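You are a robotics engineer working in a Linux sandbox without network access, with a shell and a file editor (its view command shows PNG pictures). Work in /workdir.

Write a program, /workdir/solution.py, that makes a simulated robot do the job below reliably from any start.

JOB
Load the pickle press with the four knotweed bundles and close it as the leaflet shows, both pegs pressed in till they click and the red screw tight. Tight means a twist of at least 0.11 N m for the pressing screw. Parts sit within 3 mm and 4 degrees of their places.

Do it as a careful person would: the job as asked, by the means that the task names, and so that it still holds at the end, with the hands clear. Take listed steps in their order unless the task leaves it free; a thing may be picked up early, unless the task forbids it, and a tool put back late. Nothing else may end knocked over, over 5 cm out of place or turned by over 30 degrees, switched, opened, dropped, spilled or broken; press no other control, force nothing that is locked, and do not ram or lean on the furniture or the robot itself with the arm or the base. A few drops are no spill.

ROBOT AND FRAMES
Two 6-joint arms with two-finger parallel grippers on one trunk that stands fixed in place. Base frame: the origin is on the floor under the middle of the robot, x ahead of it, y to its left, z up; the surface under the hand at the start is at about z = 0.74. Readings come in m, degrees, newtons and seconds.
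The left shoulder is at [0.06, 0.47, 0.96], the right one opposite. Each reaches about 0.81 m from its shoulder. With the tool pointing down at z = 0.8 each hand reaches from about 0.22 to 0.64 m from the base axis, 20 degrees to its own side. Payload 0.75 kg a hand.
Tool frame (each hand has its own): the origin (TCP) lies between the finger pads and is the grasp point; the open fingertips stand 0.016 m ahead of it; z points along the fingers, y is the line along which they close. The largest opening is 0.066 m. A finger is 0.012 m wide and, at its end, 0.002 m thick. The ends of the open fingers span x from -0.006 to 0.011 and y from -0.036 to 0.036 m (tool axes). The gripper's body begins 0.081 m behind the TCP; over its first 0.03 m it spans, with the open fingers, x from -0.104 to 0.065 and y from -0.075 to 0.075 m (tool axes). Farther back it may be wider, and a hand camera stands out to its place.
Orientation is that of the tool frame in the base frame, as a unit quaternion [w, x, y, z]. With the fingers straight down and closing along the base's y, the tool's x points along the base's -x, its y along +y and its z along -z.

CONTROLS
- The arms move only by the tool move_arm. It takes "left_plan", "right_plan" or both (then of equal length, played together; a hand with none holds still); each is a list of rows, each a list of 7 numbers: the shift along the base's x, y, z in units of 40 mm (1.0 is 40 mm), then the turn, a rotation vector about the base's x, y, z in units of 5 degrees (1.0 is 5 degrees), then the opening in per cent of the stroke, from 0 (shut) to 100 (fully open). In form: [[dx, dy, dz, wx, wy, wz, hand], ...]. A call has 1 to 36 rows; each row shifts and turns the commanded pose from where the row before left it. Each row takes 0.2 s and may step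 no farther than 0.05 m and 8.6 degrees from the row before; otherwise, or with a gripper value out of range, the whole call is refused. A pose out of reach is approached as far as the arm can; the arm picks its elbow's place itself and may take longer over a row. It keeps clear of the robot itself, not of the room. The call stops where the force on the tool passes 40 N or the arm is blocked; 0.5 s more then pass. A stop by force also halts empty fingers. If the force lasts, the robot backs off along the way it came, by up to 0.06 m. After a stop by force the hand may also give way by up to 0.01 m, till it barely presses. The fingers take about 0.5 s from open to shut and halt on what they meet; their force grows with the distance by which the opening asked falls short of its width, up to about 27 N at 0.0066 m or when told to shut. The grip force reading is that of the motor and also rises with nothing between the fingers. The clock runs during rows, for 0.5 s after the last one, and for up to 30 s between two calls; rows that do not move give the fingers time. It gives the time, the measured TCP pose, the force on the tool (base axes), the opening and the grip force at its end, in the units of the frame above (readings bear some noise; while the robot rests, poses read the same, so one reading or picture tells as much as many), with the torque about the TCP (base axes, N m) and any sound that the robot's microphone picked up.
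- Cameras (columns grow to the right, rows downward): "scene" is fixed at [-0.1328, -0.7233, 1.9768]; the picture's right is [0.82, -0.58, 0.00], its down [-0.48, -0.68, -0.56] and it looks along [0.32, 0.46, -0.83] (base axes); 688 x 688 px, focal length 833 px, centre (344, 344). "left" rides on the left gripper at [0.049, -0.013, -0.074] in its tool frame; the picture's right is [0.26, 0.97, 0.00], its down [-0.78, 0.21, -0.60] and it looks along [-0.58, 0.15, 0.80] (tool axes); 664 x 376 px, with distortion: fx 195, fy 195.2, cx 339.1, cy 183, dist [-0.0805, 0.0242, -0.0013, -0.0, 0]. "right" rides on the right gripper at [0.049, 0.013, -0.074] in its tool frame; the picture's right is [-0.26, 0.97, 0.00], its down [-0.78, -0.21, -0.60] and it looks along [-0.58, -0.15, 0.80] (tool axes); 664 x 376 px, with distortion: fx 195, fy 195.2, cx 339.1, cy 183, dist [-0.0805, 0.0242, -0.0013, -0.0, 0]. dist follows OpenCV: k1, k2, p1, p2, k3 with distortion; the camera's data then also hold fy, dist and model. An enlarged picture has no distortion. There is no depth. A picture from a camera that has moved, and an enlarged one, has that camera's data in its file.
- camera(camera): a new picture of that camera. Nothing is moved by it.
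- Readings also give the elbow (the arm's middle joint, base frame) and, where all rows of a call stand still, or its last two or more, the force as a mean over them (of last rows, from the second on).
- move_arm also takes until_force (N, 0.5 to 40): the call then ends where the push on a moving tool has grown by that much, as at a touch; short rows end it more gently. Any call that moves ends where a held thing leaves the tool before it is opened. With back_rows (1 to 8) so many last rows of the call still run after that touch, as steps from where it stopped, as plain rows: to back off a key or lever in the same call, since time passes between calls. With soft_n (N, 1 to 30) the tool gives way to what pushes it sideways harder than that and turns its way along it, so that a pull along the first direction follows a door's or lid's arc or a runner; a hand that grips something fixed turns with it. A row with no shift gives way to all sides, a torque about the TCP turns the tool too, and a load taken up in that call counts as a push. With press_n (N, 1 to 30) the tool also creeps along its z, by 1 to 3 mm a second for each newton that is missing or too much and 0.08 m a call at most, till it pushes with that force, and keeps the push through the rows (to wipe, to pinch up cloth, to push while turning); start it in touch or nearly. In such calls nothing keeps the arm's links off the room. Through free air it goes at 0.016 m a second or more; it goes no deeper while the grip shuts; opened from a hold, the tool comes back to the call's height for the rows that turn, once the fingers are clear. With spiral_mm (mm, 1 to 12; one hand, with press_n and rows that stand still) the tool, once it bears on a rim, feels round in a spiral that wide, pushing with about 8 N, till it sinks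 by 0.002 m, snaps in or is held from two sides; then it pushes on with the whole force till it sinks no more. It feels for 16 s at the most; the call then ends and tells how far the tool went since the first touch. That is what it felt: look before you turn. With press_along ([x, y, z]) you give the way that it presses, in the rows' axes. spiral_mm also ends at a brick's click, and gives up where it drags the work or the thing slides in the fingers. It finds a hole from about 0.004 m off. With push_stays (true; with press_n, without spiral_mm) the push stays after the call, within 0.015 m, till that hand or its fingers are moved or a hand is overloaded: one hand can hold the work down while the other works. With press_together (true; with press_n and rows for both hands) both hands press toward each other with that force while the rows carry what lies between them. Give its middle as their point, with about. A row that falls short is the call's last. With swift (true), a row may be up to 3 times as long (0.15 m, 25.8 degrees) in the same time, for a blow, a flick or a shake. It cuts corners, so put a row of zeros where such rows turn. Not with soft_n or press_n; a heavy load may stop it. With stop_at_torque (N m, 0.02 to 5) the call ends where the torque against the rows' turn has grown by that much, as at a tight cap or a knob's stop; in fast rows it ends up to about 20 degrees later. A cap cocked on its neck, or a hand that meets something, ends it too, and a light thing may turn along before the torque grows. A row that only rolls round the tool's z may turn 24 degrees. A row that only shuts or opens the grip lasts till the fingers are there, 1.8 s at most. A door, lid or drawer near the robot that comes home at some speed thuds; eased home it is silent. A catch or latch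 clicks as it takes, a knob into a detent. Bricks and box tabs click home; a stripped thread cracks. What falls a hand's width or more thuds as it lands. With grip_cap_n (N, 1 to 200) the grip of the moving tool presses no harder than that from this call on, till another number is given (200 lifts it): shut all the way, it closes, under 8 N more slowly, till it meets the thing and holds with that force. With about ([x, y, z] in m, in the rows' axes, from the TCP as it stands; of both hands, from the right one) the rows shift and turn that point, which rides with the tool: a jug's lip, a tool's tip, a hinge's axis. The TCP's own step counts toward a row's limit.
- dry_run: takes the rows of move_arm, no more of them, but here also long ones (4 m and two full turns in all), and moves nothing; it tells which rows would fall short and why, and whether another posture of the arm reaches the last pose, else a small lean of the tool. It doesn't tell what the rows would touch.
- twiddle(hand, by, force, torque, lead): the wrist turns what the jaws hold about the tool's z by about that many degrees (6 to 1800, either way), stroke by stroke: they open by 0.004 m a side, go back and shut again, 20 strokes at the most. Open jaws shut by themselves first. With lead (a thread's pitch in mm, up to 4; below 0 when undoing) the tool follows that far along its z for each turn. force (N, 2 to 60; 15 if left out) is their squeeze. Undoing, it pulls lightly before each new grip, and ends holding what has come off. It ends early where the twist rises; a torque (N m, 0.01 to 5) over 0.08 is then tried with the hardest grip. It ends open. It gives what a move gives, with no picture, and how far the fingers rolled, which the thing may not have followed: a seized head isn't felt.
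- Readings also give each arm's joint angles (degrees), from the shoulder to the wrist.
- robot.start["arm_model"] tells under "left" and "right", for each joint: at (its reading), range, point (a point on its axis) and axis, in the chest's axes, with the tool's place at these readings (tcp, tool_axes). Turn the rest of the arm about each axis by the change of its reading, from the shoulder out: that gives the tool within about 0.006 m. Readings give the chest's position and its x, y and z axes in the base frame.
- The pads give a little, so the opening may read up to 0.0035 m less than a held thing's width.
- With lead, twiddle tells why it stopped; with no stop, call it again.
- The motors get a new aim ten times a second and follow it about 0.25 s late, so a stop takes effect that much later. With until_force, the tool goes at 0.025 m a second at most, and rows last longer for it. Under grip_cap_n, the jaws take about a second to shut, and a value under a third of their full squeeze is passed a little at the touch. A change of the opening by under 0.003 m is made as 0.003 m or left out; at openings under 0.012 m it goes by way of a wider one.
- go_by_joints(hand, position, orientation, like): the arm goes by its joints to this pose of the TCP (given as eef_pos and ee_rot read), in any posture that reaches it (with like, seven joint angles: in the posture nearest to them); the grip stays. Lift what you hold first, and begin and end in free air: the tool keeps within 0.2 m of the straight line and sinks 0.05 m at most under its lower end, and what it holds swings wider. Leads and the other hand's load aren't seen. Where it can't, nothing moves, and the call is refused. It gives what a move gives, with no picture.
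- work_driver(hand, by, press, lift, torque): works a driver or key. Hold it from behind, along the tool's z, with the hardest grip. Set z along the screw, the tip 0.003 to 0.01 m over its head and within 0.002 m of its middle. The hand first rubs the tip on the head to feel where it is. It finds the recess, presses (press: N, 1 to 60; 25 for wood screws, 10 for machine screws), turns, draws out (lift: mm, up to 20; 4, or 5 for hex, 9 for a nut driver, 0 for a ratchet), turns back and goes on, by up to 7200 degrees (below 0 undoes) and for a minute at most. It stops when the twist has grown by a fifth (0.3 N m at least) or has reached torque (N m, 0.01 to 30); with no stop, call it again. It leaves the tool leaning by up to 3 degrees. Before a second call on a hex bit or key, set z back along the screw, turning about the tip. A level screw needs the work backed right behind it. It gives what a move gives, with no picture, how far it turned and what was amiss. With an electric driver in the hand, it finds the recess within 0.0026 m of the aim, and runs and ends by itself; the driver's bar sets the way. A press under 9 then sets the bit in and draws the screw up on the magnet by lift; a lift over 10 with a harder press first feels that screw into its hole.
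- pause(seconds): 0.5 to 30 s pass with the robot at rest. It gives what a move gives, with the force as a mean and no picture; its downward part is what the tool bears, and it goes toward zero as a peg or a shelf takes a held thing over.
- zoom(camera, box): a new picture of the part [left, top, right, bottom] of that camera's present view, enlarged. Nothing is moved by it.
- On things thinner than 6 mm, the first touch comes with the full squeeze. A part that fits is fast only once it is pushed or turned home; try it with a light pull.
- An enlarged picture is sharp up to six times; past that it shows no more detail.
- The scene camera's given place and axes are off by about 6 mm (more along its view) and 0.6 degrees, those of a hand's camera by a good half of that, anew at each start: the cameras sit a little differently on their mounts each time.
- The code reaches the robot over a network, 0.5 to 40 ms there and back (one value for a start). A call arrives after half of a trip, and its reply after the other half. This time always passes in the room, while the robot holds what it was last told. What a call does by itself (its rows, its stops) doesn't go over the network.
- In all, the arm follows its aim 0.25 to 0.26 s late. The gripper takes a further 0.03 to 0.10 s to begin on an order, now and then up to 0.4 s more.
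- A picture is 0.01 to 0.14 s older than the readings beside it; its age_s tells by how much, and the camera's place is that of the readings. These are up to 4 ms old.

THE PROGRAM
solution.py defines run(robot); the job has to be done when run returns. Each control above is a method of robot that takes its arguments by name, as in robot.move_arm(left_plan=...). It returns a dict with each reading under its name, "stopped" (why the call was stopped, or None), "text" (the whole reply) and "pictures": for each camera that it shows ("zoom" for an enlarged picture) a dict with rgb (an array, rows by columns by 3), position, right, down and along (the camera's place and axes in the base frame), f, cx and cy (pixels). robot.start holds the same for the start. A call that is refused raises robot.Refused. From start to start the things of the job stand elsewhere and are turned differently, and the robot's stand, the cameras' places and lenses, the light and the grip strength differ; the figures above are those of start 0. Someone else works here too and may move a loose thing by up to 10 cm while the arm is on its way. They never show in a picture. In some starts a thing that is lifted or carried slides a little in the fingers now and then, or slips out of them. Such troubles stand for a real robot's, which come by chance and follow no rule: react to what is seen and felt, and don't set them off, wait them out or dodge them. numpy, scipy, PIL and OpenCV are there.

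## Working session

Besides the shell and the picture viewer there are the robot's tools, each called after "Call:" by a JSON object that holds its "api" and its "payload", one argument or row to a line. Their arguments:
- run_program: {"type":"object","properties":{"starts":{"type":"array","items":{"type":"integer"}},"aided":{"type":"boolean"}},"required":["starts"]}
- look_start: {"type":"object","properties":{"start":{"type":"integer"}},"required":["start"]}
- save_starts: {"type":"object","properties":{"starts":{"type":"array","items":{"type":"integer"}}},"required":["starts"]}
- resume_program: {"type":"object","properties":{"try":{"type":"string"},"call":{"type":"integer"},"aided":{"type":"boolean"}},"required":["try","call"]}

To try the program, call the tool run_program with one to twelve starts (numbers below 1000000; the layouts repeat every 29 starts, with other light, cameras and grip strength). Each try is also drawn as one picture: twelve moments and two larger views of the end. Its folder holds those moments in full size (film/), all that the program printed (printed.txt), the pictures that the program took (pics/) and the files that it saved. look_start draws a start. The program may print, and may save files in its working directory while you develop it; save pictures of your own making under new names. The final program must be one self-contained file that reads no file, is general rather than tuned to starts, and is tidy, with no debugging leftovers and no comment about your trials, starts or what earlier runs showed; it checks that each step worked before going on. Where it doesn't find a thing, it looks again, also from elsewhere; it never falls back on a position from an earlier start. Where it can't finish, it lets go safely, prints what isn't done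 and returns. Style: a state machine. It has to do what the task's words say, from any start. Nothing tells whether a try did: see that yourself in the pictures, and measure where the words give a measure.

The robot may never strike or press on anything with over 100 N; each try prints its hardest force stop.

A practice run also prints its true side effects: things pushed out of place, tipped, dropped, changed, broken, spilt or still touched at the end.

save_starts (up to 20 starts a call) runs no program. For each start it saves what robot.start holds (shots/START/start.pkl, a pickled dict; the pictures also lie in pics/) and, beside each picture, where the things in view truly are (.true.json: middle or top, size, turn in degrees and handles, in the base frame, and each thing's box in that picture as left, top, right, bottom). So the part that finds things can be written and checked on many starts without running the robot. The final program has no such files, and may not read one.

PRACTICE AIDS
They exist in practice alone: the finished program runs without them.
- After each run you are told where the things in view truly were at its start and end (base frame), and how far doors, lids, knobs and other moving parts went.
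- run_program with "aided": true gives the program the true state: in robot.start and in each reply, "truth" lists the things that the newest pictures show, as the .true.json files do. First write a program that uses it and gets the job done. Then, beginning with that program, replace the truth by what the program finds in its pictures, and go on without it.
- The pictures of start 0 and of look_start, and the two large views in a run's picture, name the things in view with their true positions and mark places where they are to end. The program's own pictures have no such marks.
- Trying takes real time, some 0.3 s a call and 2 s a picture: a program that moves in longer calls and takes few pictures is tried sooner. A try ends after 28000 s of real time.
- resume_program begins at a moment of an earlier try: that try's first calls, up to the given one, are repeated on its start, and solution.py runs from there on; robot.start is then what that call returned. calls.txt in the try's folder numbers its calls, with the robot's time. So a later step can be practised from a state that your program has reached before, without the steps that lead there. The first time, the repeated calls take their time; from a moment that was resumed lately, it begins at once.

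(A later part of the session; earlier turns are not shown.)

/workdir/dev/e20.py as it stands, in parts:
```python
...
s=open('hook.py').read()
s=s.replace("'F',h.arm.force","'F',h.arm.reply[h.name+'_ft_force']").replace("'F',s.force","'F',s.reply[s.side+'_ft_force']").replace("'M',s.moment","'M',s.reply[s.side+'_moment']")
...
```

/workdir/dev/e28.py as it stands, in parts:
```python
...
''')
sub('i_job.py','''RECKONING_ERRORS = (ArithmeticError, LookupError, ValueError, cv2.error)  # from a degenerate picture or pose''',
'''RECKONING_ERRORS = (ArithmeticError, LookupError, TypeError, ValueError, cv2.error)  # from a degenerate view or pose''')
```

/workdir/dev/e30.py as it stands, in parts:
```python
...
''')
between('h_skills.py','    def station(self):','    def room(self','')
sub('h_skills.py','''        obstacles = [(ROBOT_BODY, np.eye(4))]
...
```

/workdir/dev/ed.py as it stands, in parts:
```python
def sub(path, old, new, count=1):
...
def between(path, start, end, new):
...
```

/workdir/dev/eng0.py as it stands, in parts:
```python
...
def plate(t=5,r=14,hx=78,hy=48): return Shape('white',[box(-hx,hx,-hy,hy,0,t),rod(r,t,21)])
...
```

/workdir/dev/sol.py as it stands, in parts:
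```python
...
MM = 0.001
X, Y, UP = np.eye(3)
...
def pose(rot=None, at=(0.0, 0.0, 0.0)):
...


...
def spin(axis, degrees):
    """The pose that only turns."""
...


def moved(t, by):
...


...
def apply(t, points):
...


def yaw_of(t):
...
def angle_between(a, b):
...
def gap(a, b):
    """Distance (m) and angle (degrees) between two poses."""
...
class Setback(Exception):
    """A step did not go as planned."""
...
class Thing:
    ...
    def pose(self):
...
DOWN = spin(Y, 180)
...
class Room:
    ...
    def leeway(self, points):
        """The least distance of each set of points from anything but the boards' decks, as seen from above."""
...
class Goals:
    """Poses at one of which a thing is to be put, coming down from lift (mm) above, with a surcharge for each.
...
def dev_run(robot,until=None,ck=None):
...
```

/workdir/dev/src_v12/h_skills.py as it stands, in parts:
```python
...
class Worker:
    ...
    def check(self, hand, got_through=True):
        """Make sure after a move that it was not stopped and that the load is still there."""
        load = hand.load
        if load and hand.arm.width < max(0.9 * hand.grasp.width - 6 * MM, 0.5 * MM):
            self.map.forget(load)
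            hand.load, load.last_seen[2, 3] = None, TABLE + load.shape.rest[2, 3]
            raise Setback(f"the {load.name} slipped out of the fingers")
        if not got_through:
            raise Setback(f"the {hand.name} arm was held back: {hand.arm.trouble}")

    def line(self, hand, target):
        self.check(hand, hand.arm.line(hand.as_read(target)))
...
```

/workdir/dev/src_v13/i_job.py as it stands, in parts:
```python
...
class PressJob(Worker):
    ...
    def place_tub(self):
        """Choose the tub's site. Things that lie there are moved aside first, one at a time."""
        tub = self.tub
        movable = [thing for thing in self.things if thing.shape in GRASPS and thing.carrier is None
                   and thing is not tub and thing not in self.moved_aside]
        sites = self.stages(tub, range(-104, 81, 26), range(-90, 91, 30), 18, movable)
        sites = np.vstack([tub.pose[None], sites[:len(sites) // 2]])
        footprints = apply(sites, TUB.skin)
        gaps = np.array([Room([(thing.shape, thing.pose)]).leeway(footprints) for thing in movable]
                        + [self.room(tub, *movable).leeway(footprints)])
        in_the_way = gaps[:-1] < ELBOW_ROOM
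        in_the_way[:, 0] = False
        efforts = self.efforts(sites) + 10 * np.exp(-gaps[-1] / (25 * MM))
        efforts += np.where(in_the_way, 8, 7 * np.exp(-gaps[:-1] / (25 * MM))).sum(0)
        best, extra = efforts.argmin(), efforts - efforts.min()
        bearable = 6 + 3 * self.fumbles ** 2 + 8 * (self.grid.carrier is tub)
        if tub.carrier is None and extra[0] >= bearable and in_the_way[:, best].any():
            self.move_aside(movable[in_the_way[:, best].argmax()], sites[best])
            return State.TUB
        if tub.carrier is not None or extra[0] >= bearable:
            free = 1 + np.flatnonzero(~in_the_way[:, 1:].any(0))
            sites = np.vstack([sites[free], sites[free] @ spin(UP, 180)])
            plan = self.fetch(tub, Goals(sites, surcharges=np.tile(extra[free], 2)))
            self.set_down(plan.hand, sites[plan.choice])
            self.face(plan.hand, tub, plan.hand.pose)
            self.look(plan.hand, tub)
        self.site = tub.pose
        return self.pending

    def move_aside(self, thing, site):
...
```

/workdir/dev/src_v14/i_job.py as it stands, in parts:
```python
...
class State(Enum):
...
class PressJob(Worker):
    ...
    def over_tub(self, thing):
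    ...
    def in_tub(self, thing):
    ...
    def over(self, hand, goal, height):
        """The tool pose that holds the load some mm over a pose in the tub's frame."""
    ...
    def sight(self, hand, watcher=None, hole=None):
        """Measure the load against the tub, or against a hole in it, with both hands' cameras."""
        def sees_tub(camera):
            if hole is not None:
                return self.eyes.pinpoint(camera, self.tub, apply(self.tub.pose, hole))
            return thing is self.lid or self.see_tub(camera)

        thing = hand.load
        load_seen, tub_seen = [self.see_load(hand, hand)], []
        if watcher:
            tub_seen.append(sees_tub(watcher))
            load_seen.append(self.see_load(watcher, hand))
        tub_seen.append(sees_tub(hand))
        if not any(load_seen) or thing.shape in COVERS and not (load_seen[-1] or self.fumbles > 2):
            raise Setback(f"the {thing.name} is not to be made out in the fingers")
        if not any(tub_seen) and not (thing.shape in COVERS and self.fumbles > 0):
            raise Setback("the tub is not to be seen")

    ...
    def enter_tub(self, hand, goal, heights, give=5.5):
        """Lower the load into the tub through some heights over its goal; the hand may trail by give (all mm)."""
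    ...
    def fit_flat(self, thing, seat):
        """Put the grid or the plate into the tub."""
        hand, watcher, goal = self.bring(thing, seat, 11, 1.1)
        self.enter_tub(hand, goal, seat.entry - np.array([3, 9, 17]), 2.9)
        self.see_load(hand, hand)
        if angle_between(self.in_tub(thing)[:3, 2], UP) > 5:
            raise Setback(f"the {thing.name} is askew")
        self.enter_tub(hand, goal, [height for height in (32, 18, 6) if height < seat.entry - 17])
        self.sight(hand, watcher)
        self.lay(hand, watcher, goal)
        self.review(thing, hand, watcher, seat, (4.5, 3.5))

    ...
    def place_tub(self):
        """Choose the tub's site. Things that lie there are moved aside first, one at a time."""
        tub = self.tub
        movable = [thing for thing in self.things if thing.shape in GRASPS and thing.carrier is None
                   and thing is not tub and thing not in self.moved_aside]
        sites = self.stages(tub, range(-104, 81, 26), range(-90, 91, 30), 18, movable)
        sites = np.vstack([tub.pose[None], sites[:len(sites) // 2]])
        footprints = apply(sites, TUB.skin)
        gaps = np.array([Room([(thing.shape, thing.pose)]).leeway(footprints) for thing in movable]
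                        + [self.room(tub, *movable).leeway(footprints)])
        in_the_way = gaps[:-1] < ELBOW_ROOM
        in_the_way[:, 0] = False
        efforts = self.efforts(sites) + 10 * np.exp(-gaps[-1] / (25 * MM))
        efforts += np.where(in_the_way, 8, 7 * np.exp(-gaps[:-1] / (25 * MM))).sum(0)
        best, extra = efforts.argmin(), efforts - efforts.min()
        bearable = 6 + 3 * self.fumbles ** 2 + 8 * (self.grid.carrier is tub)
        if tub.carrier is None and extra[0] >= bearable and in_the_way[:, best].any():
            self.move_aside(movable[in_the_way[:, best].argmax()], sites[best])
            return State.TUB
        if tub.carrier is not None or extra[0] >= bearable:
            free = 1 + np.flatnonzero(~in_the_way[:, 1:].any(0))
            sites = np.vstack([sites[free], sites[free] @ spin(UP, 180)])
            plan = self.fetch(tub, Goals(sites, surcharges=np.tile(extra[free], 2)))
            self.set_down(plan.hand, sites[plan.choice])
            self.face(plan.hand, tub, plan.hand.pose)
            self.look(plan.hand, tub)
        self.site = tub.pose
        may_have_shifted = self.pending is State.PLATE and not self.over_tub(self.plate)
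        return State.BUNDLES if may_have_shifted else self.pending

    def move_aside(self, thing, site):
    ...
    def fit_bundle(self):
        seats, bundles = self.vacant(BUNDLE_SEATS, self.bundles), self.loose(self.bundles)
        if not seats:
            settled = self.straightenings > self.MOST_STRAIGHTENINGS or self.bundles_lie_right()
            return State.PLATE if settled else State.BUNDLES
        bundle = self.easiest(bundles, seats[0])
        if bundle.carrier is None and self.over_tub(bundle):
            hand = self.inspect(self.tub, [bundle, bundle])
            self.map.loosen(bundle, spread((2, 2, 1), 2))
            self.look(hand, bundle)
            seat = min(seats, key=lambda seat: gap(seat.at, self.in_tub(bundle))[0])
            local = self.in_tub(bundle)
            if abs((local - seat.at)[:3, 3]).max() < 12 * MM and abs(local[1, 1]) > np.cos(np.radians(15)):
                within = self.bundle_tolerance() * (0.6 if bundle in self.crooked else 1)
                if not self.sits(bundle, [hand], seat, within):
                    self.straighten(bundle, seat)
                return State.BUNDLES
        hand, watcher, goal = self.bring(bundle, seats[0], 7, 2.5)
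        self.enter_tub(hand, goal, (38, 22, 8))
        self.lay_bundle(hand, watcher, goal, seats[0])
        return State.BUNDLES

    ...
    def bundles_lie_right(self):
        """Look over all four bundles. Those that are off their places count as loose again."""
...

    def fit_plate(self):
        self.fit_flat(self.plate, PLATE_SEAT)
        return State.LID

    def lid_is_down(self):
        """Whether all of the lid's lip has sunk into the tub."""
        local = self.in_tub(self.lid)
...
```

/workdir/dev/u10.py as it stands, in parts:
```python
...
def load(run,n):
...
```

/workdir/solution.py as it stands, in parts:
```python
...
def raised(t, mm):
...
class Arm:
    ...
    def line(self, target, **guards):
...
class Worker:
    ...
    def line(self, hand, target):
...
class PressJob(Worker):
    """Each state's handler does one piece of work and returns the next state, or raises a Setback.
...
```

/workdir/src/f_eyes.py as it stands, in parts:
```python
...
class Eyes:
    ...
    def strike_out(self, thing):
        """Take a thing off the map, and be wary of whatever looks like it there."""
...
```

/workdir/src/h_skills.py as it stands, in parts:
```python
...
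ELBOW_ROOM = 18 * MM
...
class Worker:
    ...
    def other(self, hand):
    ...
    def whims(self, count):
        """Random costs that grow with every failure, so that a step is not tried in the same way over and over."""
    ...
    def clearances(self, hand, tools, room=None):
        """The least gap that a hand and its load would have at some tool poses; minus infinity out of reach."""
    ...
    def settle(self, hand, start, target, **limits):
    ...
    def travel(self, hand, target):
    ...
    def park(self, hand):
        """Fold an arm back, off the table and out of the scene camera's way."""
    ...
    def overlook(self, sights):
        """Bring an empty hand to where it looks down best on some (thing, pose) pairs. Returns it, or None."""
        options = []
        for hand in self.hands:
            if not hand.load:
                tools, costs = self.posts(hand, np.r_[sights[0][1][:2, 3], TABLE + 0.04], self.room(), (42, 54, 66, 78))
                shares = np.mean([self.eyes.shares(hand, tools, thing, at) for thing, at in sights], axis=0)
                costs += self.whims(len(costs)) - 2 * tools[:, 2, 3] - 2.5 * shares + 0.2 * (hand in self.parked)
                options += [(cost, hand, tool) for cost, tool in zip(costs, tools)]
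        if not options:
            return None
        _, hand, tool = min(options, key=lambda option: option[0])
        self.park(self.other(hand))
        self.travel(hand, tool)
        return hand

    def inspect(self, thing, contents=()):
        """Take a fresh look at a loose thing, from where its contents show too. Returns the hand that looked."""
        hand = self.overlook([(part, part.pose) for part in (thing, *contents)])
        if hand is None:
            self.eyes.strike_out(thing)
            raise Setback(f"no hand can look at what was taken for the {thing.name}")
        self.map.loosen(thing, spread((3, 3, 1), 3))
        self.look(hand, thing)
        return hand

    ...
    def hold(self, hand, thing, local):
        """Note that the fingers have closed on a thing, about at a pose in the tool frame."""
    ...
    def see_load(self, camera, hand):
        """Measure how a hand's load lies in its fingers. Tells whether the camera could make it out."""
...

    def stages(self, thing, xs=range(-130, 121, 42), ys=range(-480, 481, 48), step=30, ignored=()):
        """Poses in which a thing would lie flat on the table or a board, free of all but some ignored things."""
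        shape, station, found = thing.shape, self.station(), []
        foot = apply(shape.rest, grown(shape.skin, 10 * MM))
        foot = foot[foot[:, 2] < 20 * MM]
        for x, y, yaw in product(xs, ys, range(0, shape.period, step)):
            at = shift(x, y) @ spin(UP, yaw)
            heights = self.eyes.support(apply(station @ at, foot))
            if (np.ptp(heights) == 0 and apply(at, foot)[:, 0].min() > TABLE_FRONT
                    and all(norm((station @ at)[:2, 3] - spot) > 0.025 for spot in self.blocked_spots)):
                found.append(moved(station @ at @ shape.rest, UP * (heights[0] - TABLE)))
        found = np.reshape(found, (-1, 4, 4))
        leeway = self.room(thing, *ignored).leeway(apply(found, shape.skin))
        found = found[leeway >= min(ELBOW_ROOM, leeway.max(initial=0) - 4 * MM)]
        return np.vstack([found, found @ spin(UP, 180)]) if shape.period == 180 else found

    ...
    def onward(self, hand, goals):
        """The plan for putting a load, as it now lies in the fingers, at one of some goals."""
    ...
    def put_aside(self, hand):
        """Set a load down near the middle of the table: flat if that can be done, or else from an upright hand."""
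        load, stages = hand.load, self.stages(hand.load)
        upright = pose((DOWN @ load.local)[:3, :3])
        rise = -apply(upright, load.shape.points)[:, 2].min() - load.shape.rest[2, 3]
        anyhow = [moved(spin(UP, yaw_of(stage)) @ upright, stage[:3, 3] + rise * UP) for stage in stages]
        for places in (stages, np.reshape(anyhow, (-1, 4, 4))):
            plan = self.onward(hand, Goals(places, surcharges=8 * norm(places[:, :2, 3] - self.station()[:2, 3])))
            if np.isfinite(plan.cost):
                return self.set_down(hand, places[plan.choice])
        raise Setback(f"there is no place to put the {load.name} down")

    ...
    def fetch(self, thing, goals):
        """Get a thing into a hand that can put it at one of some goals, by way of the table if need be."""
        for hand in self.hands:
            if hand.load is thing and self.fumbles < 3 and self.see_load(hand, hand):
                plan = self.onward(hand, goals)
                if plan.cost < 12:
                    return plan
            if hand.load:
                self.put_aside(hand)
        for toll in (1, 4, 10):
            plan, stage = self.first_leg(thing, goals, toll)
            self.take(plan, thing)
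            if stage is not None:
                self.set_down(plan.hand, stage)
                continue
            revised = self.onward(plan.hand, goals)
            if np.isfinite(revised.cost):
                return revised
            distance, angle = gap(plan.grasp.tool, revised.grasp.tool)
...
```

```bash
cd /workdir; cp -r src dev/src_v15; cd dev; cat > e32.py <<'E'
from ed import *
# --- skills
sub('h_skills.py','''step=30, ignored=()):
        """Poses in which a thing would lie flat on the table or a board, free of all but some ignored things."""''',
'''step=30, ignored=(), roomy=1):
        """Poses in which a thing would lie flat on the table or a board, free of all but some ignored things."""''')
sub('h_skills.py','min(ELBOW_ROOM, leeway.max(initial=0) - 4 * MM)','min(roomy * ELBOW_ROOM, leeway.max(initial=0) - 4 * MM)')
between('h_skills.py','''        load, stages = hand.load, self.stages(hand.load)
''','''            plan = self.onward(hand, Goals(places,''','''        load = hand.load
        upright = pose((DOWN @ load.local)[:3, :3])
        rise = -apply(upright, load.shape.points)[:, 2].min() - load.shape.rest[2, 3]
        for flat, pitch in ((True, 48), (True, 24), (False, 48)):
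            places = self.stages(load, range(-130, 121, pitch * 7 // 8), range(-480, 481, pitch), roomy=pitch / 48)
            if not flat:
                places = np.reshape([moved(spin(UP, yaw_of(at)) @ upright, at[:3, 3] + rise * UP) for at in places],
                                    (-1, 4, 4))
''')
sub('h_skills.py','hand.load is thing and self.fumbles < 3 and','hand.load is thing and self.fumbles % 4 < 3 and')
between('h_skills.py','''                costs += self.whims(len(costs)) - 2 * tools[:, 2, 3]''','''        self.travel(hand, tool)
        return hand

    def inspect''','''                costs += self.whims(len(costs)) - 2 * tools[:, 2, 3] - 2.5 * shares + 0.2 * (hand in self.parked)
                if self.other(hand).load:
                    costs += self.clearances(hand, tools) < 35 * MM
                options += [(cost, hand, tool) for cost, tool in zip(costs, tools)]
        if not options:
            return None
        _, hand, tool = min(options, key=lambda option: option[0])
        if not self.other(hand).load or self.clearances(hand, tool[None])[0] < 35 * MM:
            self.park(self.other(hand))
''')
sub('h_skills.py','''        if hand is None:
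            self.eyes.strike_out(thing)
''','''        if hand is None:
            if not any(holder.load for holder in self.hands):
                self.eyes.strike_out(thing)
''')
# --- job
sub('i_job.py','''        load_seen, tub_seen = [self.see_load(hand, hand)], []
        if watcher:
            tub_seen.append(sees_tub(watcher))
            load_seen.append(self.see_load(watcher, hand))
''','''        sunk = thing is self.plate and self.in_tub(thing)[2, 3] < 56 * MM  # its edges would be mixed up with the rim
        load_seen, tub_seen = [sunk or self.see_load(hand, hand)], []
        if watcher:
            tub_seen.append(sees_tub(watcher))
            load_seen.append(sunk or self.see_load(watcher, hand))
''')
between('i_job.py','''        self.enter_tub(hand, goal, seat.entry - np.array([3, 9, 17]), 2.9)
''','''        self.enter_tub(hand, goal, [height for height in (32, 18, 6)''','''        self.settle(hand, self.over(hand, goal, seat.entry + 11), self.over(hand, goal, seat.entry), tries=4)
        self.enter_tub(hand, goal, seat.entry - np.array([9, 17]), 2.9)
        held = thing.local
        self.see_load(hand, hand)
        if angle_between(self.in_tub(thing)[:3, 2], UP) > 5:
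            raise Setback(f"the {thing.name} is askew")
        if thing is self.plate and gap(held, thing.local)[0] > 2.5 * MM:  # more than the tub's walls allow
            self.hold(hand, thing, held)
''')
sub('i_job.py','''        may_have_shifted = self.pending is State.PLATE and not self.over_tub(self.plate)
        return State.BUNDLES if may_have_shifted else self.pending
''','''        return self.pending
''')
sub('i_job.py','''            settled = self.straightenings > self.MOST_STRAIGHTENINGS or self.bundles_lie_right()
            return State.PLATE if settled else State.BUNDLES
''','''            return State.PLATE
        if self.plate.carrier in self.hands:
            self.put_aside(self.plate.carrier)
''')
sub('i_job.py','''    def fit_plate(self):
''','''    def fit_plate(self):
        """Put the plate in. The bundles are looked over before each attempt, since a jolt to the tub shifts them."""
        worthwhile = self.straightenings + self.fumbles <= self.MOST_STRAIGHTENINGS and not self.over_tub(self.plate)
        if worthwhile and not self.bundles_lie_right():
            return State.BUNDLES
''')
E
cat ed.py; python3 e32.py; cd ..; diff -r dev/src_v15 src | grep -v '^Only' | head -150
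```

```text
def sub(path, old, new, count=1):
    p='/workdir/src/'+path; s=open(p).read()
    assert s.count(old)>=1, ('missing', path, old[:60])
    assert count!=1 or s.count(old)==1, ('many', path, old[:60])
    open(p,'w').write(s.replace(old,new))
def between(path, start, end, new):
    p='/workdir/src/'+path; s=open(p).read()
    i=s.index(start); j=s.index(end,i+1) if end else len(s)
    open(p,'w').write(s[:i]+new+s[j:])
diff -r dev/src_v15/h_skills.py src/h_skills.py
146a147,148
>                 if self.other(hand).load:
>                     costs += self.clearances(hand, tools) < 35 * MM
151c153,154
<         self.park(self.other(hand))
---
>         if not self.other(hand).load or self.clearances(hand, tool[None])[0] < 35 * MM:
>             self.park(self.other(hand))
159c162,163
<             self.eyes.strike_out(thing)
---
>             if not any(holder.load for holder in self.hands):
>                 self.eyes.strike_out(thing)
294c298
<     def stages(self, thing, xs=range(-130, 121, 42), ys=range(-480, 481, 48), step=30, ignored=()):
---
>     def stages(self, thing, xs=range(-130, 121, 42), ys=range(-480, 481, 48), step=30, ignored=(), roomy=1):
307c311
<         found = found[leeway >= min(ELBOW_ROOM, leeway.max(initial=0) - 4 * MM)]
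---
>         found = found[leeway >= min(roomy * ELBOW_ROOM, leeway.max(initial=0) - 4 * MM)]
342c346
<         load, stages = hand.load, self.stages(hand.load)
---
>         load = hand.load
345,346c349,353
<         anyhow = [moved(spin(UP, yaw_of(stage)) @ upright, stage[:3, 3] + rise * UP) for stage in stages]
<         for places in (stages, np.reshape(anyhow, (-1, 4, 4))):
---
>         for flat, pitch in ((True, 48), (True, 24), (False, 48)):
>             places = self.stages(load, range(-130, 121, pitch * 7 // 8), range(-480, 481, pitch), roomy=pitch / 48)
>             if not flat:
>                 places = np.reshape([moved(spin(UP, yaw_of(at)) @ upright, at[:3, 3] + rise * UP) for at in places],
>                                     (-1, 4, 4))
421c428
<             if hand.load is thing and self.fumbles < 3 and self.see_load(hand, hand):
---
>             if hand.load is thing and self.fumbles % 4 < 3 and self.see_load(hand, hand):
diff -r dev/src_v15/i_job.py src/i_job.py
209c209,210
<         load_seen, tub_seen = [self.see_load(hand, hand)], []
---
>         sunk = thing is self.plate and self.in_tub(thing)[2, 3] < 56 * MM  # its edges would be mixed up with the rim
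>         load_seen, tub_seen = [sunk or self.see_load(hand, hand)], []
212c213
<             load_seen.append(self.see_load(watcher, hand))
---
>             load_seen.append(sunk or self.see_load(watcher, hand))
303c304,306
<         self.enter_tub(hand, goal, seat.entry - np.array([3, 9, 17]), 2.9)
---
>         self.settle(hand, self.over(hand, goal, seat.entry + 11), self.over(hand, goal, seat.entry), tries=4)
>         self.enter_tub(hand, goal, seat.entry - np.array([9, 17]), 2.9)
>         held = thing.local
306a310,311
>         if thing is self.plate and gap(held, thing.local)[0] > 2.5 * MM:  # more than the tub's walls allow
>             self.hold(hand, thing, held)
379,380c384
<         may_have_shifted = self.pending is State.PLATE and not self.over_tub(self.plate)
<         return State.BUNDLES if may_have_shifted else self.pending
---
>         return self.pending
401,402c405,407
<             settled = self.straightenings > self.MOST_STRAIGHTENINGS or self.bundles_lie_right()
<             return State.PLATE if settled else State.BUNDLES
---
>             return State.PLATE
>         if self.plate.carrier in self.hands:
>             self.put_aside(self.plate.carrier)
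475a481,484
>         """Put the plate in. The bundles are looked over before each attempt, since a jolt to the tub shifts them."""
>         worthwhile = self.straightenings + self.fumbles <= self.MOST_STRAIGHTENINGS and not self.over_tub(self.plate)
>         if worthwhile and not self.bundles_lie_right():
>             return State.BUNDLES
```

```bash
cd /workdir; cat dev/x20.py; cat dev/build.py; cat > dev/x21.py <<'E'
_enter=PressJob.enter_tub
def _inject(s,hand,*a,**k):
    if hand.load is s.plate and not getattr(s,'injected',False):
        s.injected=True
        if int(os.getcwd().split('start')[-1])%2==0:
            s.line(hand,raised(hand.pose,15)); raise Setback('INJECTED')
    return _enter(s,hand,*a,**k)
PressJob.enter_tub=_inject
def run(robot): dev_run(robot)
E
python3 dev/build.py dev/x21.py; tail -12 solution.py
```

```text
def run(robot):
    Dev.loud=True
    dev_run(robot,until=State.TUB)
import glob,sys
src=''.join(open(f).read() for f in sorted(glob.glob('/workdir/src/?_*.py')))
if 'final' in sys.argv: open('/workdir/solution.py','w').write(src)
else:
    open('/workdir/dev/sol.py','w').write(src+'\n\n'+open('/workdir/dev/hook.py').read())
    exp=[a for a in sys.argv[1:] if a.endswith('.py')]
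    open('/workdir/solution.py','w').write("import sys; sys.path.insert(0,'/workdir/dev')\nfrom sol import *\n"+(open(exp[0]).read() if exp else 'run=dev_run\n'))
import sys; sys.path.insert(0,'/workdir/dev')
from sol import *
_enter=PressJob.enter_tub
def _inject(s,hand,*a,**k):
    if hand.load is s.plate and not getattr(s,'injected',False):
        s.injected=True
        if int(os.getcwd().split('start')[-1])%2==0:
            s.line(hand,raised(hand.pose,15)); raise Setback('INJECTED')
    return _enter(s,hand,*a,**k)
PressJob.enter_tub=_inject
def run(robot): dev_run(robot)
```

Call:
{"api": "run_program", "payload": {
  "starts": [169,185,162,166,172,173,174,176,178,180],
  "aided": true
}}

```text
start 169: the program ran to its end; ended at 1215 s after 820 calls; force stops 0; side effects: none; picture: runs/088_start169/film.png
truly, at the start (base frame, m): pickle press tub middle [0.513, 0.064, 0.773], turned 98.0 degrees; drain grid middle [0.46, 0.266, 0.761], turned 0.0 degrees; knotweed bundle middle [0.383, 0.424, 0.762], turned -4.0 degrees; knotweed bundle middle [0.433, 0.393, 0.762], turned -2.0 degrees; knotweed bundle middle [0.487, 0.389, 0.762], turned 1.0 degrees; knotweed bundle middle [0.345, 0.099, 0.754], turned 108.0 degrees; pressing plate middle [0.449, -0.15, 0.758], turned -1.0 degrees; pickle press lid middle [0.447, -0.27, 0.761], turned -1.0 degrees; locking peg middle [0.479, -0.428, 0.75], turned -65.0 degrees; locking peg middle [0.625, -0.357, 0.75], turned 118.0 degrees; pressing screw middle [0.533, -0.444, 0.753], turned -163.0 degrees; knotweed bundle board middle [0.46, 0.328, 0.744], turned -90.0 degrees; pickle press leaflet middle [0.734, 0.029, 0.873], turned -93.0 degrees; pickle press board middle [0.447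, -0.254, 0.754], turned -91.0 degrees
truly, at the end (base frame, m): pickle press tub middle [0.345, 0.062, 0.773], turned 92.0 degrees; drain grid middle [0.345, 0.062, 0.757], turned 92.0 degrees; knotweed bundle middle [0.347, 0.038, 0.762], turned -88.0 degrees; knotweed bundle middle [0.342, 0.122, 0.762], turned -88.0 degrees; knotweed bundle middle [0.343, 0.084, 0.762], turned -88.0 degrees; knotweed bundle middle [0.348, 0.001, 0.762], turned 92.0 degrees; pressing plate middle [0.346, 0.063, 0.786], turned -88.0 degrees; pickle press lid middle [0.346, 0.061, 0.813], turned -88.0 degrees; locking peg middle [0.342, 0.158, 0.811], turned 173.0 degrees; locking peg middle [0.349, -0.034, 0.811], turned -154.0 degrees; pressing screw middle [0.346, 0.061, 0.821], turned 126.0 degrees; pickle press board middle [0.447, -0.254, 0.754], turned -91.0 degrees
[820] The press is loaded and closed, both pegs have clicked and the screw is tight.

start 185: the program ran to its end; ended at 1329 s after 922 calls; force stops 0; side effects: none; picture: runs/088_start185/film.png
truly, at the start (base frame, m): pickle press tub middle [0.508, 0.165, 0.773], turned -96.0 degrees; drain grid middle [0.476, 0.366, 0.761], turned 0.0 degrees; knotweed bundle middle [0.395, 0.488, 0.762], turned 2.0 degrees; knotweed bundle middle [0.449, 0.493, 0.762], turned -2.0 degrees; knotweed bundle middle [0.503, 0.489, 0.762], turned 1.0 degrees; knotweed bundle middle [0.579, 0.502, 0.762], turned 3.0 degrees; pressing plate middle [0.483, -0.03, 0.758], turned -4.0 degrees; pickle press lid middle [0.474, -0.15, 0.761], turned -4.0 degrees; locking peg middle [0.298, -0.371, 0.75], turned -114.0 degrees; locking peg middle [0.371, -0.397, 0.75], turned 73.0 degrees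; pressing screw middle [0.439, -0.311, 0.753], turned 96.0 degrees; pickle press board middle [0.475, -0.134, 0.754], turned -94.0 degrees; knotweed bundle board middle [0.476, 0.428, 0.744], turned -90.0 degrees
truly, at the end (base frame, m): pickle press tub middle [0.374, 0.144, 0.773], turned -93.0 degrees; drain grid middle [0.374, 0.144, 0.757], turned -93.0 degrees; knotweed bundle middle [0.378, 0.203, 0.762], turned -94.0 degrees; knotweed bundle middle [0.371, 0.084, 0.762], turned 87.0 degrees; knotweed bundle middle [0.373, 0.121, 0.762], turned 87.0 degrees; pressing plate middle [0.375, 0.143, 0.786], turned 86.0 degrees; pickle press lid middle [0.375, 0.143, 0.813], turned 87.0 degrees; locking peg middle [0.368, 0.048, 0.811], turned -166.0 degrees; locking peg middle [0.38, 0.24, 0.811], turned -150.0 degrees; pressing screw middle [0.375, 0.143, 0.821], turned 177.0 degrees
[922] The press is loaded and closed, both pegs have clicked and the screw is tight.

start 162: the program ran to its end; ended at 1383 s after 968 calls; force stops 0; side effects: none; picture: runs/088_start162/film.png
truly, at the start (base frame, m): pickle press tub middle [0.509, 0.115, 0.773], turned 34.0 degrees; drain grid middle [0.51, 0.316, 0.761], turned 0.0 degrees; knotweed bundle middle [0.429, 0.438, 0.762], turned 2.0 degrees; knotweed bundle middle [0.483, 0.443, 0.762], turned -2.0 degrees; knotweed bundle middle [0.537, 0.439, 0.762], turned 1.0 degrees; knotweed bundle middle [0.648, 0.352, 0.754], turned -162.0 degrees; pressing plate middle [0.468, -0.081, 0.758], turned 3.0 degrees; pickle press lid middle [0.474, -0.201, 0.761], turned 3.0 degrees; locking peg middle [0.356, -0.282, 0.751], turned 133.0 degrees; locking peg middle [0.456, -0.275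, 0.758], turned 82.0 degrees; pressing screw middle [0.584, -0.412, 0.753], turned 14.0 degrees; pickle press board middle [0.473, -0.185, 0.754], turned -87.0 degrees; knotweed bundle board middle [0.51, 0.378, 0.744], turned -90.0 degrees
truly, at the end (base frame, m): pickle press tub middle [0.386, 0.11, 0.773], turned 87.0 degrees; drain grid middle [0.387, 0.109, 0.757], turned 87.0 degrees; knotweed bundle middle [0.384, 0.05, 0.762], turned 88.0 degrees; knotweed bundle middle [0.387, 0.133, 0.762], turned 88.0 degrees; knotweed bundle middle [0.385, 0.086, 0.762], turned -92.0 degrees; pressing plate middle [0.386, 0.109, 0.786], turned 88.0 degrees; pickle press lid middle [0.387, 0.11, 0.813], turned 87.0 degrees; locking peg middle [0.381, 0.013, 0.812], turned -99.0 degrees; locking peg middle [0.391, 0.205, 0.812], turned 15.0 degrees; pressing screw middle [0.387, 0.11, 0.821], turned -180.0 degrees
[968] The press is loaded and closed, both pegs have clicked and the screw is tight.

start 166: the program ran to its end; ended at 1302 s after 911 calls; force stops 0; side effects: none; picture: runs/088_start166/film.png
truly, at the start (base frame, m): pickle press tub middle [0.485, 0.041, 0.773], turned 144.0 degrees; drain grid middle [0.438, 0.232, 0.761], turned -16.0 degrees; knotweed bundle middle [0.359, 0.468, 0.76], turned 21.0 degrees; knotweed bundle middle [0.429, 0.394, 0.762], turned 1.0 degrees; knotweed bundle middle [0.484, 0.393, 0.762], turned 4.0 degrees; knotweed bundle middle [0.579, 0.432, 0.759], turned 40.0 degrees; pressing plate middle [0.46, -0.139, 0.758], turned 0.0 degrees; pickle press lid middle [0.46, -0.259, 0.761], turned 0.0 degrees; locking peg middle [0.575, -0.346, 0.758], turned 142.0 degrees; locking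 peg middle [0.612, -0.226, 0.75], turned 90.0 degrees; pressing screw middle [0.433, -0.468, 0.753], turned 175.0 degrees; pickle press board middle [0.46, -0.243, 0.754], turned -90.0 degrees; knotweed bundle board middle [0.46, 0.331, 0.744], turned -87.0 degrees; pickle press leaflet middle [0.728, 0.048, 0.873], turned -90.0 degrees
truly, at the end (base frame, m): pickle press tub middle [0.353, 0.067, 0.773], turned 89.0 degrees; drain grid middle [0.354, 0.066, 0.757], turned 89.0 degrees; knotweed bundle middle [0.353, 0.126, 0.762], turned -92.0 degrees; knotweed bundle middle [0.353, 0.006, 0.762], turned 88.0 degrees; knotweed bundle middle [0.352, 0.043, 0.762], turned 89.0 degrees; pressing plate middle [0.352, 0.067, 0.786], turned -90.0 degrees; pickle press lid middle [0.354, 0.066, 0.813], turned 89.0 degrees; locking peg middle [0.354, 0.162, 0.811], turned -126.0 degrees; locking peg middle [0.352, -0.029, 0.811], turned -88.0 degrees; pressing screw middle [0.354, 0.066, 0.821], turned 121.0 degrees; pickle press board middle [0.46, -0.243, 0.754], turned -90.0 degrees
[911] The press is loaded and closed, both pegs have clicked and the screw is tight.

start 172: the program ran to its end; ended at 667 s after 508 calls; force stops 0; side effects: none; picture: runs/088_start172/film.png
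truly, at the start (base frame, m): pickle press tub middle [0.419, 0.112, 0.773], turned -95.0 degrees; drain grid middle [0.484, 0.292, 0.761], turned 178.0 degrees; knotweed bundle middle [0.322, 0.514, 0.76], turned -168.0 degrees; knotweed bundle middle [0.383, 0.443, 0.762], turned -2.0 degrees; knotweed bundle middle [0.437, 0.439, 0.762], turned 1.0 degrees; knotweed bundle middle [0.64, 0.524, 0.754], turned 68.0 degrees; pressing plate middle [0.372, -0.08, 0.758], turned 2.0 degrees; pickle press lid middle [0.376, -0.2, 0.761], turned 2.0 degrees; locking peg middle [0.492, -0.421, 0.75], turned -23.0 degrees; locking peg middle [0.668, -0.151, 0.75], turned -125.0 degrees; pressing screw middle [0.326, -0.424, 0.753], turned 119.0 degrees; pickle press board middle [0.375, -0.184, 0.754], turned -88.0 degrees; knotweed bundle board middle [0.41, 0.378, 0.744], turned -90.0 degrees; pickle press leaflet middle [0.681, 0.153, 0.873], turned -90.0 degrees
truly, at the end (base frame, m): pickle press tub middle [0.346, 0.078, 0.773], turned 176.0 degrees; drain grid middle [0.346, 0.077, 0.757], turned 176.0 degrees; knotweed bundle middle [0.408, 0.074, 0.762], turned -3.0 degrees; knotweed bundle middle [0.286, 0.081, 0.762], turned -3.0 degrees; knotweed bundle middle [0.368, 0.077, 0.762], turned 177.0 degrees; knotweed bundle middle [0.323, 0.08, 0.762], turned -2.0 degrees; pressing plate middle [0.336, -0.083, 0.758], turned -3.0 degrees; pickle press lid middle [0.376, -0.2, 0.761], turned 2.0 degrees; locking peg middle [0.492, -0.421, 0.75], turned -23.0 degrees; locking peg middle [0.668, -0.151, 0.75], turned -125.0 degrees; pressing screw middle [0.326, -0.424, 0.753], turned 119.0 degrees; pickle press board middle [0.376, -0.184, 0.754], turned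 -88.0 degrees; knotweed bundle board middle [0.41, 0.378, 0.744], turned -90.0 degrees
[508] Not done: lay the four bundles on the grid; put the plate on the bundles; put the lid on; press both pegs in till they click; put the screw into the lid; tighten the screw

start 173: the program ran to its end; ended at 1071 s after 829 calls; force stops 0; side effects: none; picture: runs/088_start173/film.png
truly, at the start (base frame, m): pickle press tub middle [0.472, 0.084, 0.773], turned 177.0 degrees; drain grid middle [0.475, 0.267, 0.761], turned 0.0 degrees; knotweed bundle middle [0.394, 0.389, 0.762], turned 2.0 degrees; knotweed bundle middle [0.448, 0.394, 0.762], turned -2.0 degrees; knotweed bundle middle [0.502, 0.39, 0.762], turned 1.0 degrees; knotweed bundle middle [0.598, 0.371, 0.76], turned -73.0 degrees; pressing plate middle [0.524, -0.465, 0.755], turned 41.0 degrees; pickle press lid middle [0.46, -0.259, 0.761], turned 0.0 degrees; locking peg middle [0.56, -0.014, 0.75], turned -78.0 degrees; locking peg middle [0.622, -0.313, 0.75], turned -31.0 degrees; pressing screw middle [0.319, -0.46, 0.753], turned 51.0 degrees; pickle press board middle [0.46, -0.243, 0.754], turned -90.0 degrees; knotweed bundle board middle [0.475, 0.329, 0.744], turned -90.0 degrees; pickle press leaflet middle [0.727, 0.005, 0.873], turned -95.0 degrees
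truly, at the end (base frame, m): pickle press tub middle [0.371, 0.043, 0.773], turned 89.0 degrees; drain grid middle [0.372, 0.041, 0.757], turned 89.0 degrees; knotweed bundle middle [0.372, 0.103, 0.762], turned -91.0 degrees; knotweed bundle middle [0.37, -0.017, 0.762], turned 90.0 degrees; knotweed bundle middle [0.37, 0.065, 0.762], turned 89.0 degrees; knotweed bundle middle [0.371, 0.019, 0.762], turned -90.0 degrees; pressing plate middle [0.368, -0.112, 0.793], turned 90.0 degrees; pickle press lid middle [0.46, -0.259, 0.761], turned 0.0 degrees; locking peg middle [0.56, -0.014, 0.75], turned -78.0 degrees; locking peg middle [0.622, -0.313, 0.75], turned -31.0 degrees; pressing screw middle [0.319, -0.46, 0.753], turned 51.0 degrees
[829] Not done: lay the four bundles on the grid; put the plate on the bundles; put the lid on; press both pegs in till they click; put the screw into the lid; tighten the screw

start 174: the program ran to its end; ended at 1387 s after 961 calls; force stops 0; side effects: none; picture: runs/088_start174/film.png
truly, at the start (base frame, m): pickle press tub middle [0.45, 0.019, 0.773], turned -97.0 degrees; drain grid middle [0.41, 0.216, 0.761], turned 0.0 degrees; knotweed bundle middle [0.353, 0.436, 0.754], turned 104.0 degrees; knotweed bundle middle [0.383, 0.343, 0.762], turned -2.0 degrees; knotweed bundle middle [0.437, 0.339, 0.762], turned 1.0 degrees; knotweed bundle middle [0.602, 0.385, 0.754], turned -86.0 degrees; pressing plate middle [0.424, -0.165, 0.758], turned 1.0 degrees; pickle press lid middle [0.395, -0.314, 0.761], turned 1.0 degrees; locking peg middle [0.408, -0.534, 0.75], turned -67.0 degrees; locking peg middle [0.578, -0.457, 0.75], turned 62.0 degrees; pressing screw middle [0.674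, -0.298, 0.753], turned 145.0 degrees; knotweed bundle board middle [0.41, 0.278, 0.744], turned -90.0 degrees; pickle press board middle [0.394, -0.298, 0.754], turned -89.0 degrees; pickle press leaflet middle [0.677, -0.01, 0.873], turned -87.0 degrees
truly, at the end (base frame, m): pickle press tub middle [0.358, 0.05, 0.773], turned 177.0 degrees; drain grid middle [0.36, 0.048, 0.757], turned 177.0 degrees; knotweed bundle middle [0.299, 0.053, 0.762], turned 177.0 degrees; knotweed bundle middle [0.417, 0.047, 0.762], turned 179.0 degrees; knotweed bundle middle [0.381, 0.049, 0.762], turned -3.0 degrees; knotweed bundle middle [0.335, 0.053, 0.762], turned 178.0 degrees; pressing plate middle [0.358, 0.051, 0.786], turned -3.0 degrees; pickle press lid middle [0.358, 0.05, 0.813], turned 177.0 degrees; locking peg middle [0.262, 0.055, 0.811], turned -167.0 degrees; locking peg middle [0.454, 0.045, 0.811], turned -108.0 degrees; pressing screw middle [0.358, 0.05, 0.821], turned 120.0 degrees; pickle press board middle [0.394, -0.298, 0.754], turned -89.0 degrees; knotweed bundle board middle [0.41, 0.278, 0.744], turned -90.0 degrees
[961] The press is loaded and closed, both pegs have clicked and the screw is tight.

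start 176: the program ran to its end; ended at 1549 s after 1150 calls; force stops 0; side effects: none; picture: runs/088_start176/film.png
truly, at the start (base frame, m): pickle press tub middle [0.407, 0.12, 0.773], turned -167.0 degrees; drain grid middle [0.401, 0.317, 0.761], turned -3.0 degrees; knotweed bundle middle [0.265, 0.496, 0.754], turned -4.0 degrees; knotweed bundle middle [0.381, 0.446, 0.762], turned -5.0 degrees; knotweed bundle middle [0.434, 0.439, 0.762], turned -2.0 degrees; knotweed bundle middle [0.499, 0.471, 0.762], turned -31.0 degrees; pressing plate middle [0.368, -0.062, 0.758], turned 6.0 degrees; pickle press lid middle [0.381, -0.181, 0.761], turned 6.0 degrees; locking peg middle [0.324, -0.315, 0.758], turned 15.0 degrees; locking peg middle [0.483, -0.433, 0.75], turned -67.0 degrees; pressing screw middle [0.337, -0.394, 0.753], turned 48.0 degrees; pickle press board middle [0.379, -0.165, 0.754], turned -84.0 degrees; knotweed bundle board middle [0.404, 0.379, 0.744], turned -93.0 degrees; pickle press leaflet middle [0.682, 0.163, 0.873], turned -92.0 degrees
truly, at the end (base frame, m): pickle press tub middle [0.346, 0.1, 0.773], turned 175.0 degrees; drain grid middle [0.344, 0.1, 0.757], turned 176.0 degrees; knotweed bundle middle [0.405, 0.094, 0.762], turned 176.0 degrees; knotweed bundle middle [0.284, 0.106, 0.762], turned -5.0 degrees; knotweed bundle middle [0.322, 0.102, 0.762], turned -5.0 degrees; knotweed bundle middle [0.368, 0.099, 0.762], turned -5.0 degrees; pressing plate middle [0.346, 0.1, 0.786], turned -5.0 degrees; pickle press lid middle [0.346, 0.1, 0.813], turned -5.0 degrees; locking peg middle [0.25, 0.108, 0.811], turned -84.0 degrees; locking peg middle [0.441, 0.092, 0.811], turned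 -103.0 degrees; pressing screw middle [0.346, 0.1, 0.821], turned 115.0 degrees; pickle press board middle [0.38, -0.165, 0.754], turned -84.0 degrees; knotweed bundle board middle [0.404, 0.379, 0.744], turned -93.0 degrees
[1150] The press is loaded and closed, both pegs have clicked and the screw is tight.

start 178: the program ran to its end; ended at 1356 s after 939 calls; force stops 0; side effects: none; picture: runs/088_start178/film.png
truly, at the start (base frame, m): pickle press tub middle [0.409, 0.067, 0.773], turned -143.0 degrees; drain grid middle [0.391, 0.267, 0.761], turned 0.0 degrees; knotweed bundle middle [0.306, 0.415, 0.762], turned 11.0 degrees; knotweed bundle middle [0.364, 0.394, 0.762], turned -2.0 degrees; knotweed bundle middle [0.418, 0.39, 0.762], turned 1.0 degrees; knotweed bundle middle [0.507, 0.439, 0.761], turned 131.0 degrees; pressing plate middle [0.368, -0.116, 0.758], turned 2.0 degrees; pickle press lid middle [0.387, -0.248, 0.761], turned 3.0 degrees; locking peg middle [0.348, -0.361, 0.758], turned -87.0 degrees; locking peg middle [0.539, -0.077, 0.75], turned -104.0 degrees; pressing screw middle [0.337, -0.459, 0.753], turned 33.0 degrees; knotweed bundle board middle [0.391, 0.329, 0.744], turned -90.0 degrees; pickle press board middle [0.386, -0.232, 0.754], turned -87.0 degrees; pickle press leaflet middle [0.679, 0.041, 0.873], turned -89.0 degrees
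truly, at the end (base frame, m): pickle press tub middle [0.34, 0.063, 0.773], turned -177.0 degrees; drain grid middle [0.34, 0.063, 0.757], turned -177.0 degrees; knotweed bundle middle [0.316, 0.061, 0.762], turned 3.0 degrees; knotweed bundle middle [0.4, 0.066, 0.762], turned -175.0 degrees; knotweed bundle middle [0.28, 0.059, 0.762], turned 2.0 degrees; knotweed bundle middle [0.363, 0.064, 0.762], turned 3.0 degrees; pressing plate middle [0.341, 0.063, 0.786], turned 3.0 degrees; pickle press lid middle [0.341, 0.062, 0.813], turned -177.0 degrees; locking peg middle [0.436, 0.068, 0.811], turned -110.0 degrees; locking peg middle [0.244, 0.058, 0.811], turned -43.0 degrees; pressing screw middle [0.341, 0.062, 0.821], turned 110.0 degrees; pickle press board middle [0.386, -0.232, 0.754], turned -87.0 degrees; knotweed bundle board middle [0.391, 0.329, 0.744], turned -90.0 degrees
[939] The press is loaded and closed, both pegs have clicked and the screw is tight.

start 180: the program ran to its end; ended at 616 s after 466 calls; force stops 0; side effects: none; picture: runs/088_start180/film.png
truly, at the start (base frame, m): pickle press tub middle [0.486, 0.07, 0.773], turned -89.0 degrees; drain grid middle [0.46, 0.266, 0.761], turned 0.0 degrees; knotweed bundle middle [0.365, 0.474, 0.759], turned -5.0 degrees; knotweed bundle middle [0.433, 0.393, 0.762], turned -2.0 degrees; knotweed bundle middle [0.487, 0.389, 0.762], turned 1.0 degrees; knotweed bundle middle [0.62, 0.484, 0.754], turned -38.0 degrees; pressing plate middle [0.447, -0.13, 0.758], turned -3.0 degrees; pickle press lid middle [0.44, -0.249, 0.761], turned -3.0 degrees; locking peg middle [0.408, -0.466, 0.75], turned 27.0 degrees; locking peg middle [0.477, -0.376, 0.758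], turned 66.0 degrees; pressing screw middle [0.314, -0.37, 0.757], turned 53.0 degrees; pickle press board middle [0.441, -0.233, 0.754], turned -93.0 degrees; knotweed bundle board middle [0.46, 0.328, 0.744], turned -90.0 degrees; pickle press leaflet middle [0.728, 0.059, 0.873], turned -93.0 degrees
truly, at the end (base frame, m): pickle press tub middle [0.391, 0.081, 0.773], turned -21.0 degrees; drain grid middle [0.39, 0.081, 0.757], turned -21.0 degrees; knotweed bundle middle [0.334, 0.102, 0.762], turned -18.0 degrees; knotweed bundle middle [0.448, 0.059, 0.762], turned 160.0 degrees; knotweed bundle middle [0.369, 0.089, 0.762], turned -20.0 degrees; knotweed bundle middle [0.412, 0.073, 0.762], turned 160.0 degrees; pressing plate middle [0.389, -0.08, 0.758], turned -22.0 degrees; pickle press lid middle [0.44, -0.249, 0.761], turned -3.0 degrees; locking peg middle [0.408, -0.466, 0.75], turned 27.0 degrees; locking peg middle [0.477, -0.375, 0.758], turned 66.0 degrees; pressing screw middle [0.315, -0.369, 0.757], turned 53.0 degrees; pickle press board middle [0.441, -0.233, 0.754], turned -93.0 degrees
[466] Not done: lay the four bundles on the grid; put the plate on the bundles; put the lid on; press both pegs in till they click; put the screw into the lid; tighten the screw
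```

```bash
cd /workdir; for s in 172 173 180; do echo == $s; grep -E "STATE (PLATE|BUNDLES)|PRINT|CRASH" runs/088_start$s/dev.txt | tail -34 | cut -c1-170 | uniq -c -f4 | tail -22; done
```

```text
== 172
      2 [430 540] STATE BUNDLES t 856 cpu 160
      1 [474 611] PRINT Trying to put the plate on the bundles: INJECTED
      1 [477 616] STATE PLATE t 925 cpu 175
      1 [487 620] STATE BUNDLES t 944 cpu 180
      1 [487 620] PRINT Trying to lay the four bundles on the grid: there is no place to put the plate down
      1 [488 627] STATE BUNDLES t 947 cpu 180
      1 [488 627] PRINT Trying to lay the four bundles on the grid: there is no place to put the plate down
      1 [488 627] STATE BUNDLES t 948 cpu 181
      1 [488 627] PRINT Trying to lay the four bundles on the grid: there is no place to put the plate down
      1 [488 627] STATE BUNDLES t 949 cpu 181
      1 [488 627] PRINT Trying to lay the four bundles on the grid: there is no place to put the plate down
      1 [488 627] STATE BUNDLES t 951 cpu 181
      1 [488 627] PRINT Trying to lay the four bundles on the grid: there is no place to put the plate down
      1 [488 627] STATE BUNDLES t 952 cpu 182
      1 [488 627] PRINT Trying to lay the four bundles on the grid: there is no place to put the plate down
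      1 [488 627] STATE BUNDLES t 954 cpu 182
      1 [488 627] PRINT Trying to lay the four bundles on the grid: there is no place to put the plate down
      1 [488 627] STATE BUNDLES t 955 cpu 182
      1 [488 627] PRINT Trying to lay the four bundles on the grid: there is no place to put the plate down
      1 [488 627] STATE BUNDLES t 956 cpu 183
      1 [488 627] PRINT Trying to lay the four bundles on the grid: there is no place to put the plate down
      1 [508 667] PRINT Not done: lay the four bundles on the grid; put the plate on the bundles; put the lid on; press both pegs in till they click; put the screw into the lid; 
== 173
      2 [760 962] STATE BUNDLES t 1382 cpu 354
      1 [803 1027] PRINT Trying to put the plate on the bundles: the plate caught on the tub
      1 [806 1032] STATE PLATE t 1428 cpu 370
      1 [816 1039] STATE BUNDLES t 1441 cpu 375
      1 [816 1039] PRINT Trying to lay the four bundles on the grid: there is no place to put the plate down
      1 [817 1045] STATE BUNDLES t 1442 cpu 375
      1 [817 1045] PRINT Trying to lay the four bundles on the grid: there is no place to put the plate down
      1 [817 1045] STATE BUNDLES t 1443 cpu 376
      1 [817 1045] PRINT Trying to lay the four bundles on the grid: there is no place to put the plate down
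      1 [817 1045] STATE BUNDLES t 1443 cpu 376
      1 [817 1045] PRINT Trying to lay the four bundles on the grid: there is no place to put the plate down
      1 [817 1045] STATE BUNDLES t 1443 cpu 376
      1 [817 1045] PRINT Trying to lay the four bundles on the grid: there is no place to put the plate down
      1 [817 1045] STATE BUNDLES t 1444 cpu 377
      1 [817 1045] PRINT Trying to lay the four bundles on the grid: there is no place to put the plate down
      1 [817 1045] STATE BUNDLES t 1444 cpu 377
      1 [817 1045] PRINT Trying to lay the four bundles on the grid: there is no place to put the plate down
      1 [817 1045] STATE BUNDLES t 1444 cpu 377
      1 [817 1045] PRINT Trying to lay the four bundles on the grid: there is no place to put the plate down
      1 [817 1045] STATE BUNDLES t 1445 cpu 378
      1 [817 1045] PRINT Trying to lay the four bundles on the grid: there is no place to put the plate down
      1 [829 1071] PRINT Not done: lay the four bundles on the grid; put the plate on the bundles; put the lid on; press both pegs in till they click; put the screw into the lid;
== 180
      2 [379 488] STATE BUNDLES t 669 cpu 123
      1 [431 560] PRINT Trying to put the plate on the bundles: INJECTED
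      1 [434 566] STATE PLATE t 753 cpu 136
      1 [444 571] STATE BUNDLES t 779 cpu 142
      1 [444 571] PRINT Trying to lay the four bundles on the grid: there is no place to put the plate down
      1 [445 577] STATE BUNDLES t 782 cpu 142
      1 [445 577] PRINT Trying to lay the four bundles on the grid: there is no place to put the plate down
      1 [445 577] STATE BUNDLES t 783 cpu 143
      1 [445 577] PRINT Trying to lay the four bundles on the grid: there is no place to put the plate down
      1 [445 577] STATE BUNDLES t 784 cpu 143
      1 [445 577] PRINT Trying to lay the four bundles on the grid: there is no place to put the plate down
      1 [445 577] STATE BUNDLES t 785 cpu 143
      1 [445 577] PRINT Trying to lay the four bundles on the grid: there is no place to put the plate down
      1 [445 577] STATE BUNDLES t 786 cpu 144
      1 [445 577] PRINT Trying to lay the four bundles on the grid: there is no place to put the plate down
      1 [445 577] STATE BUNDLES t 788 cpu 144
      1 [445 577] PRINT Trying to lay the four bundles on the grid: there is no place to put the plate down
      1 [445 577] STATE BUNDLES t 790 cpu 144
      1 [445 577] PRINT Trying to lay the four bundles on the grid: there is no place to put the plate down
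      1 [445 577] STATE BUNDLES t 791 cpu 145
      1 [445 577] PRINT Trying to lay the four bundles on the grid: there is no place to put the plate down
      1 [466 616] PRINT Not done: lay the four bundles on the grid; put the plate on the bundles; put the lid on; press both pegs in till they click; put the screw into the lid; 
```

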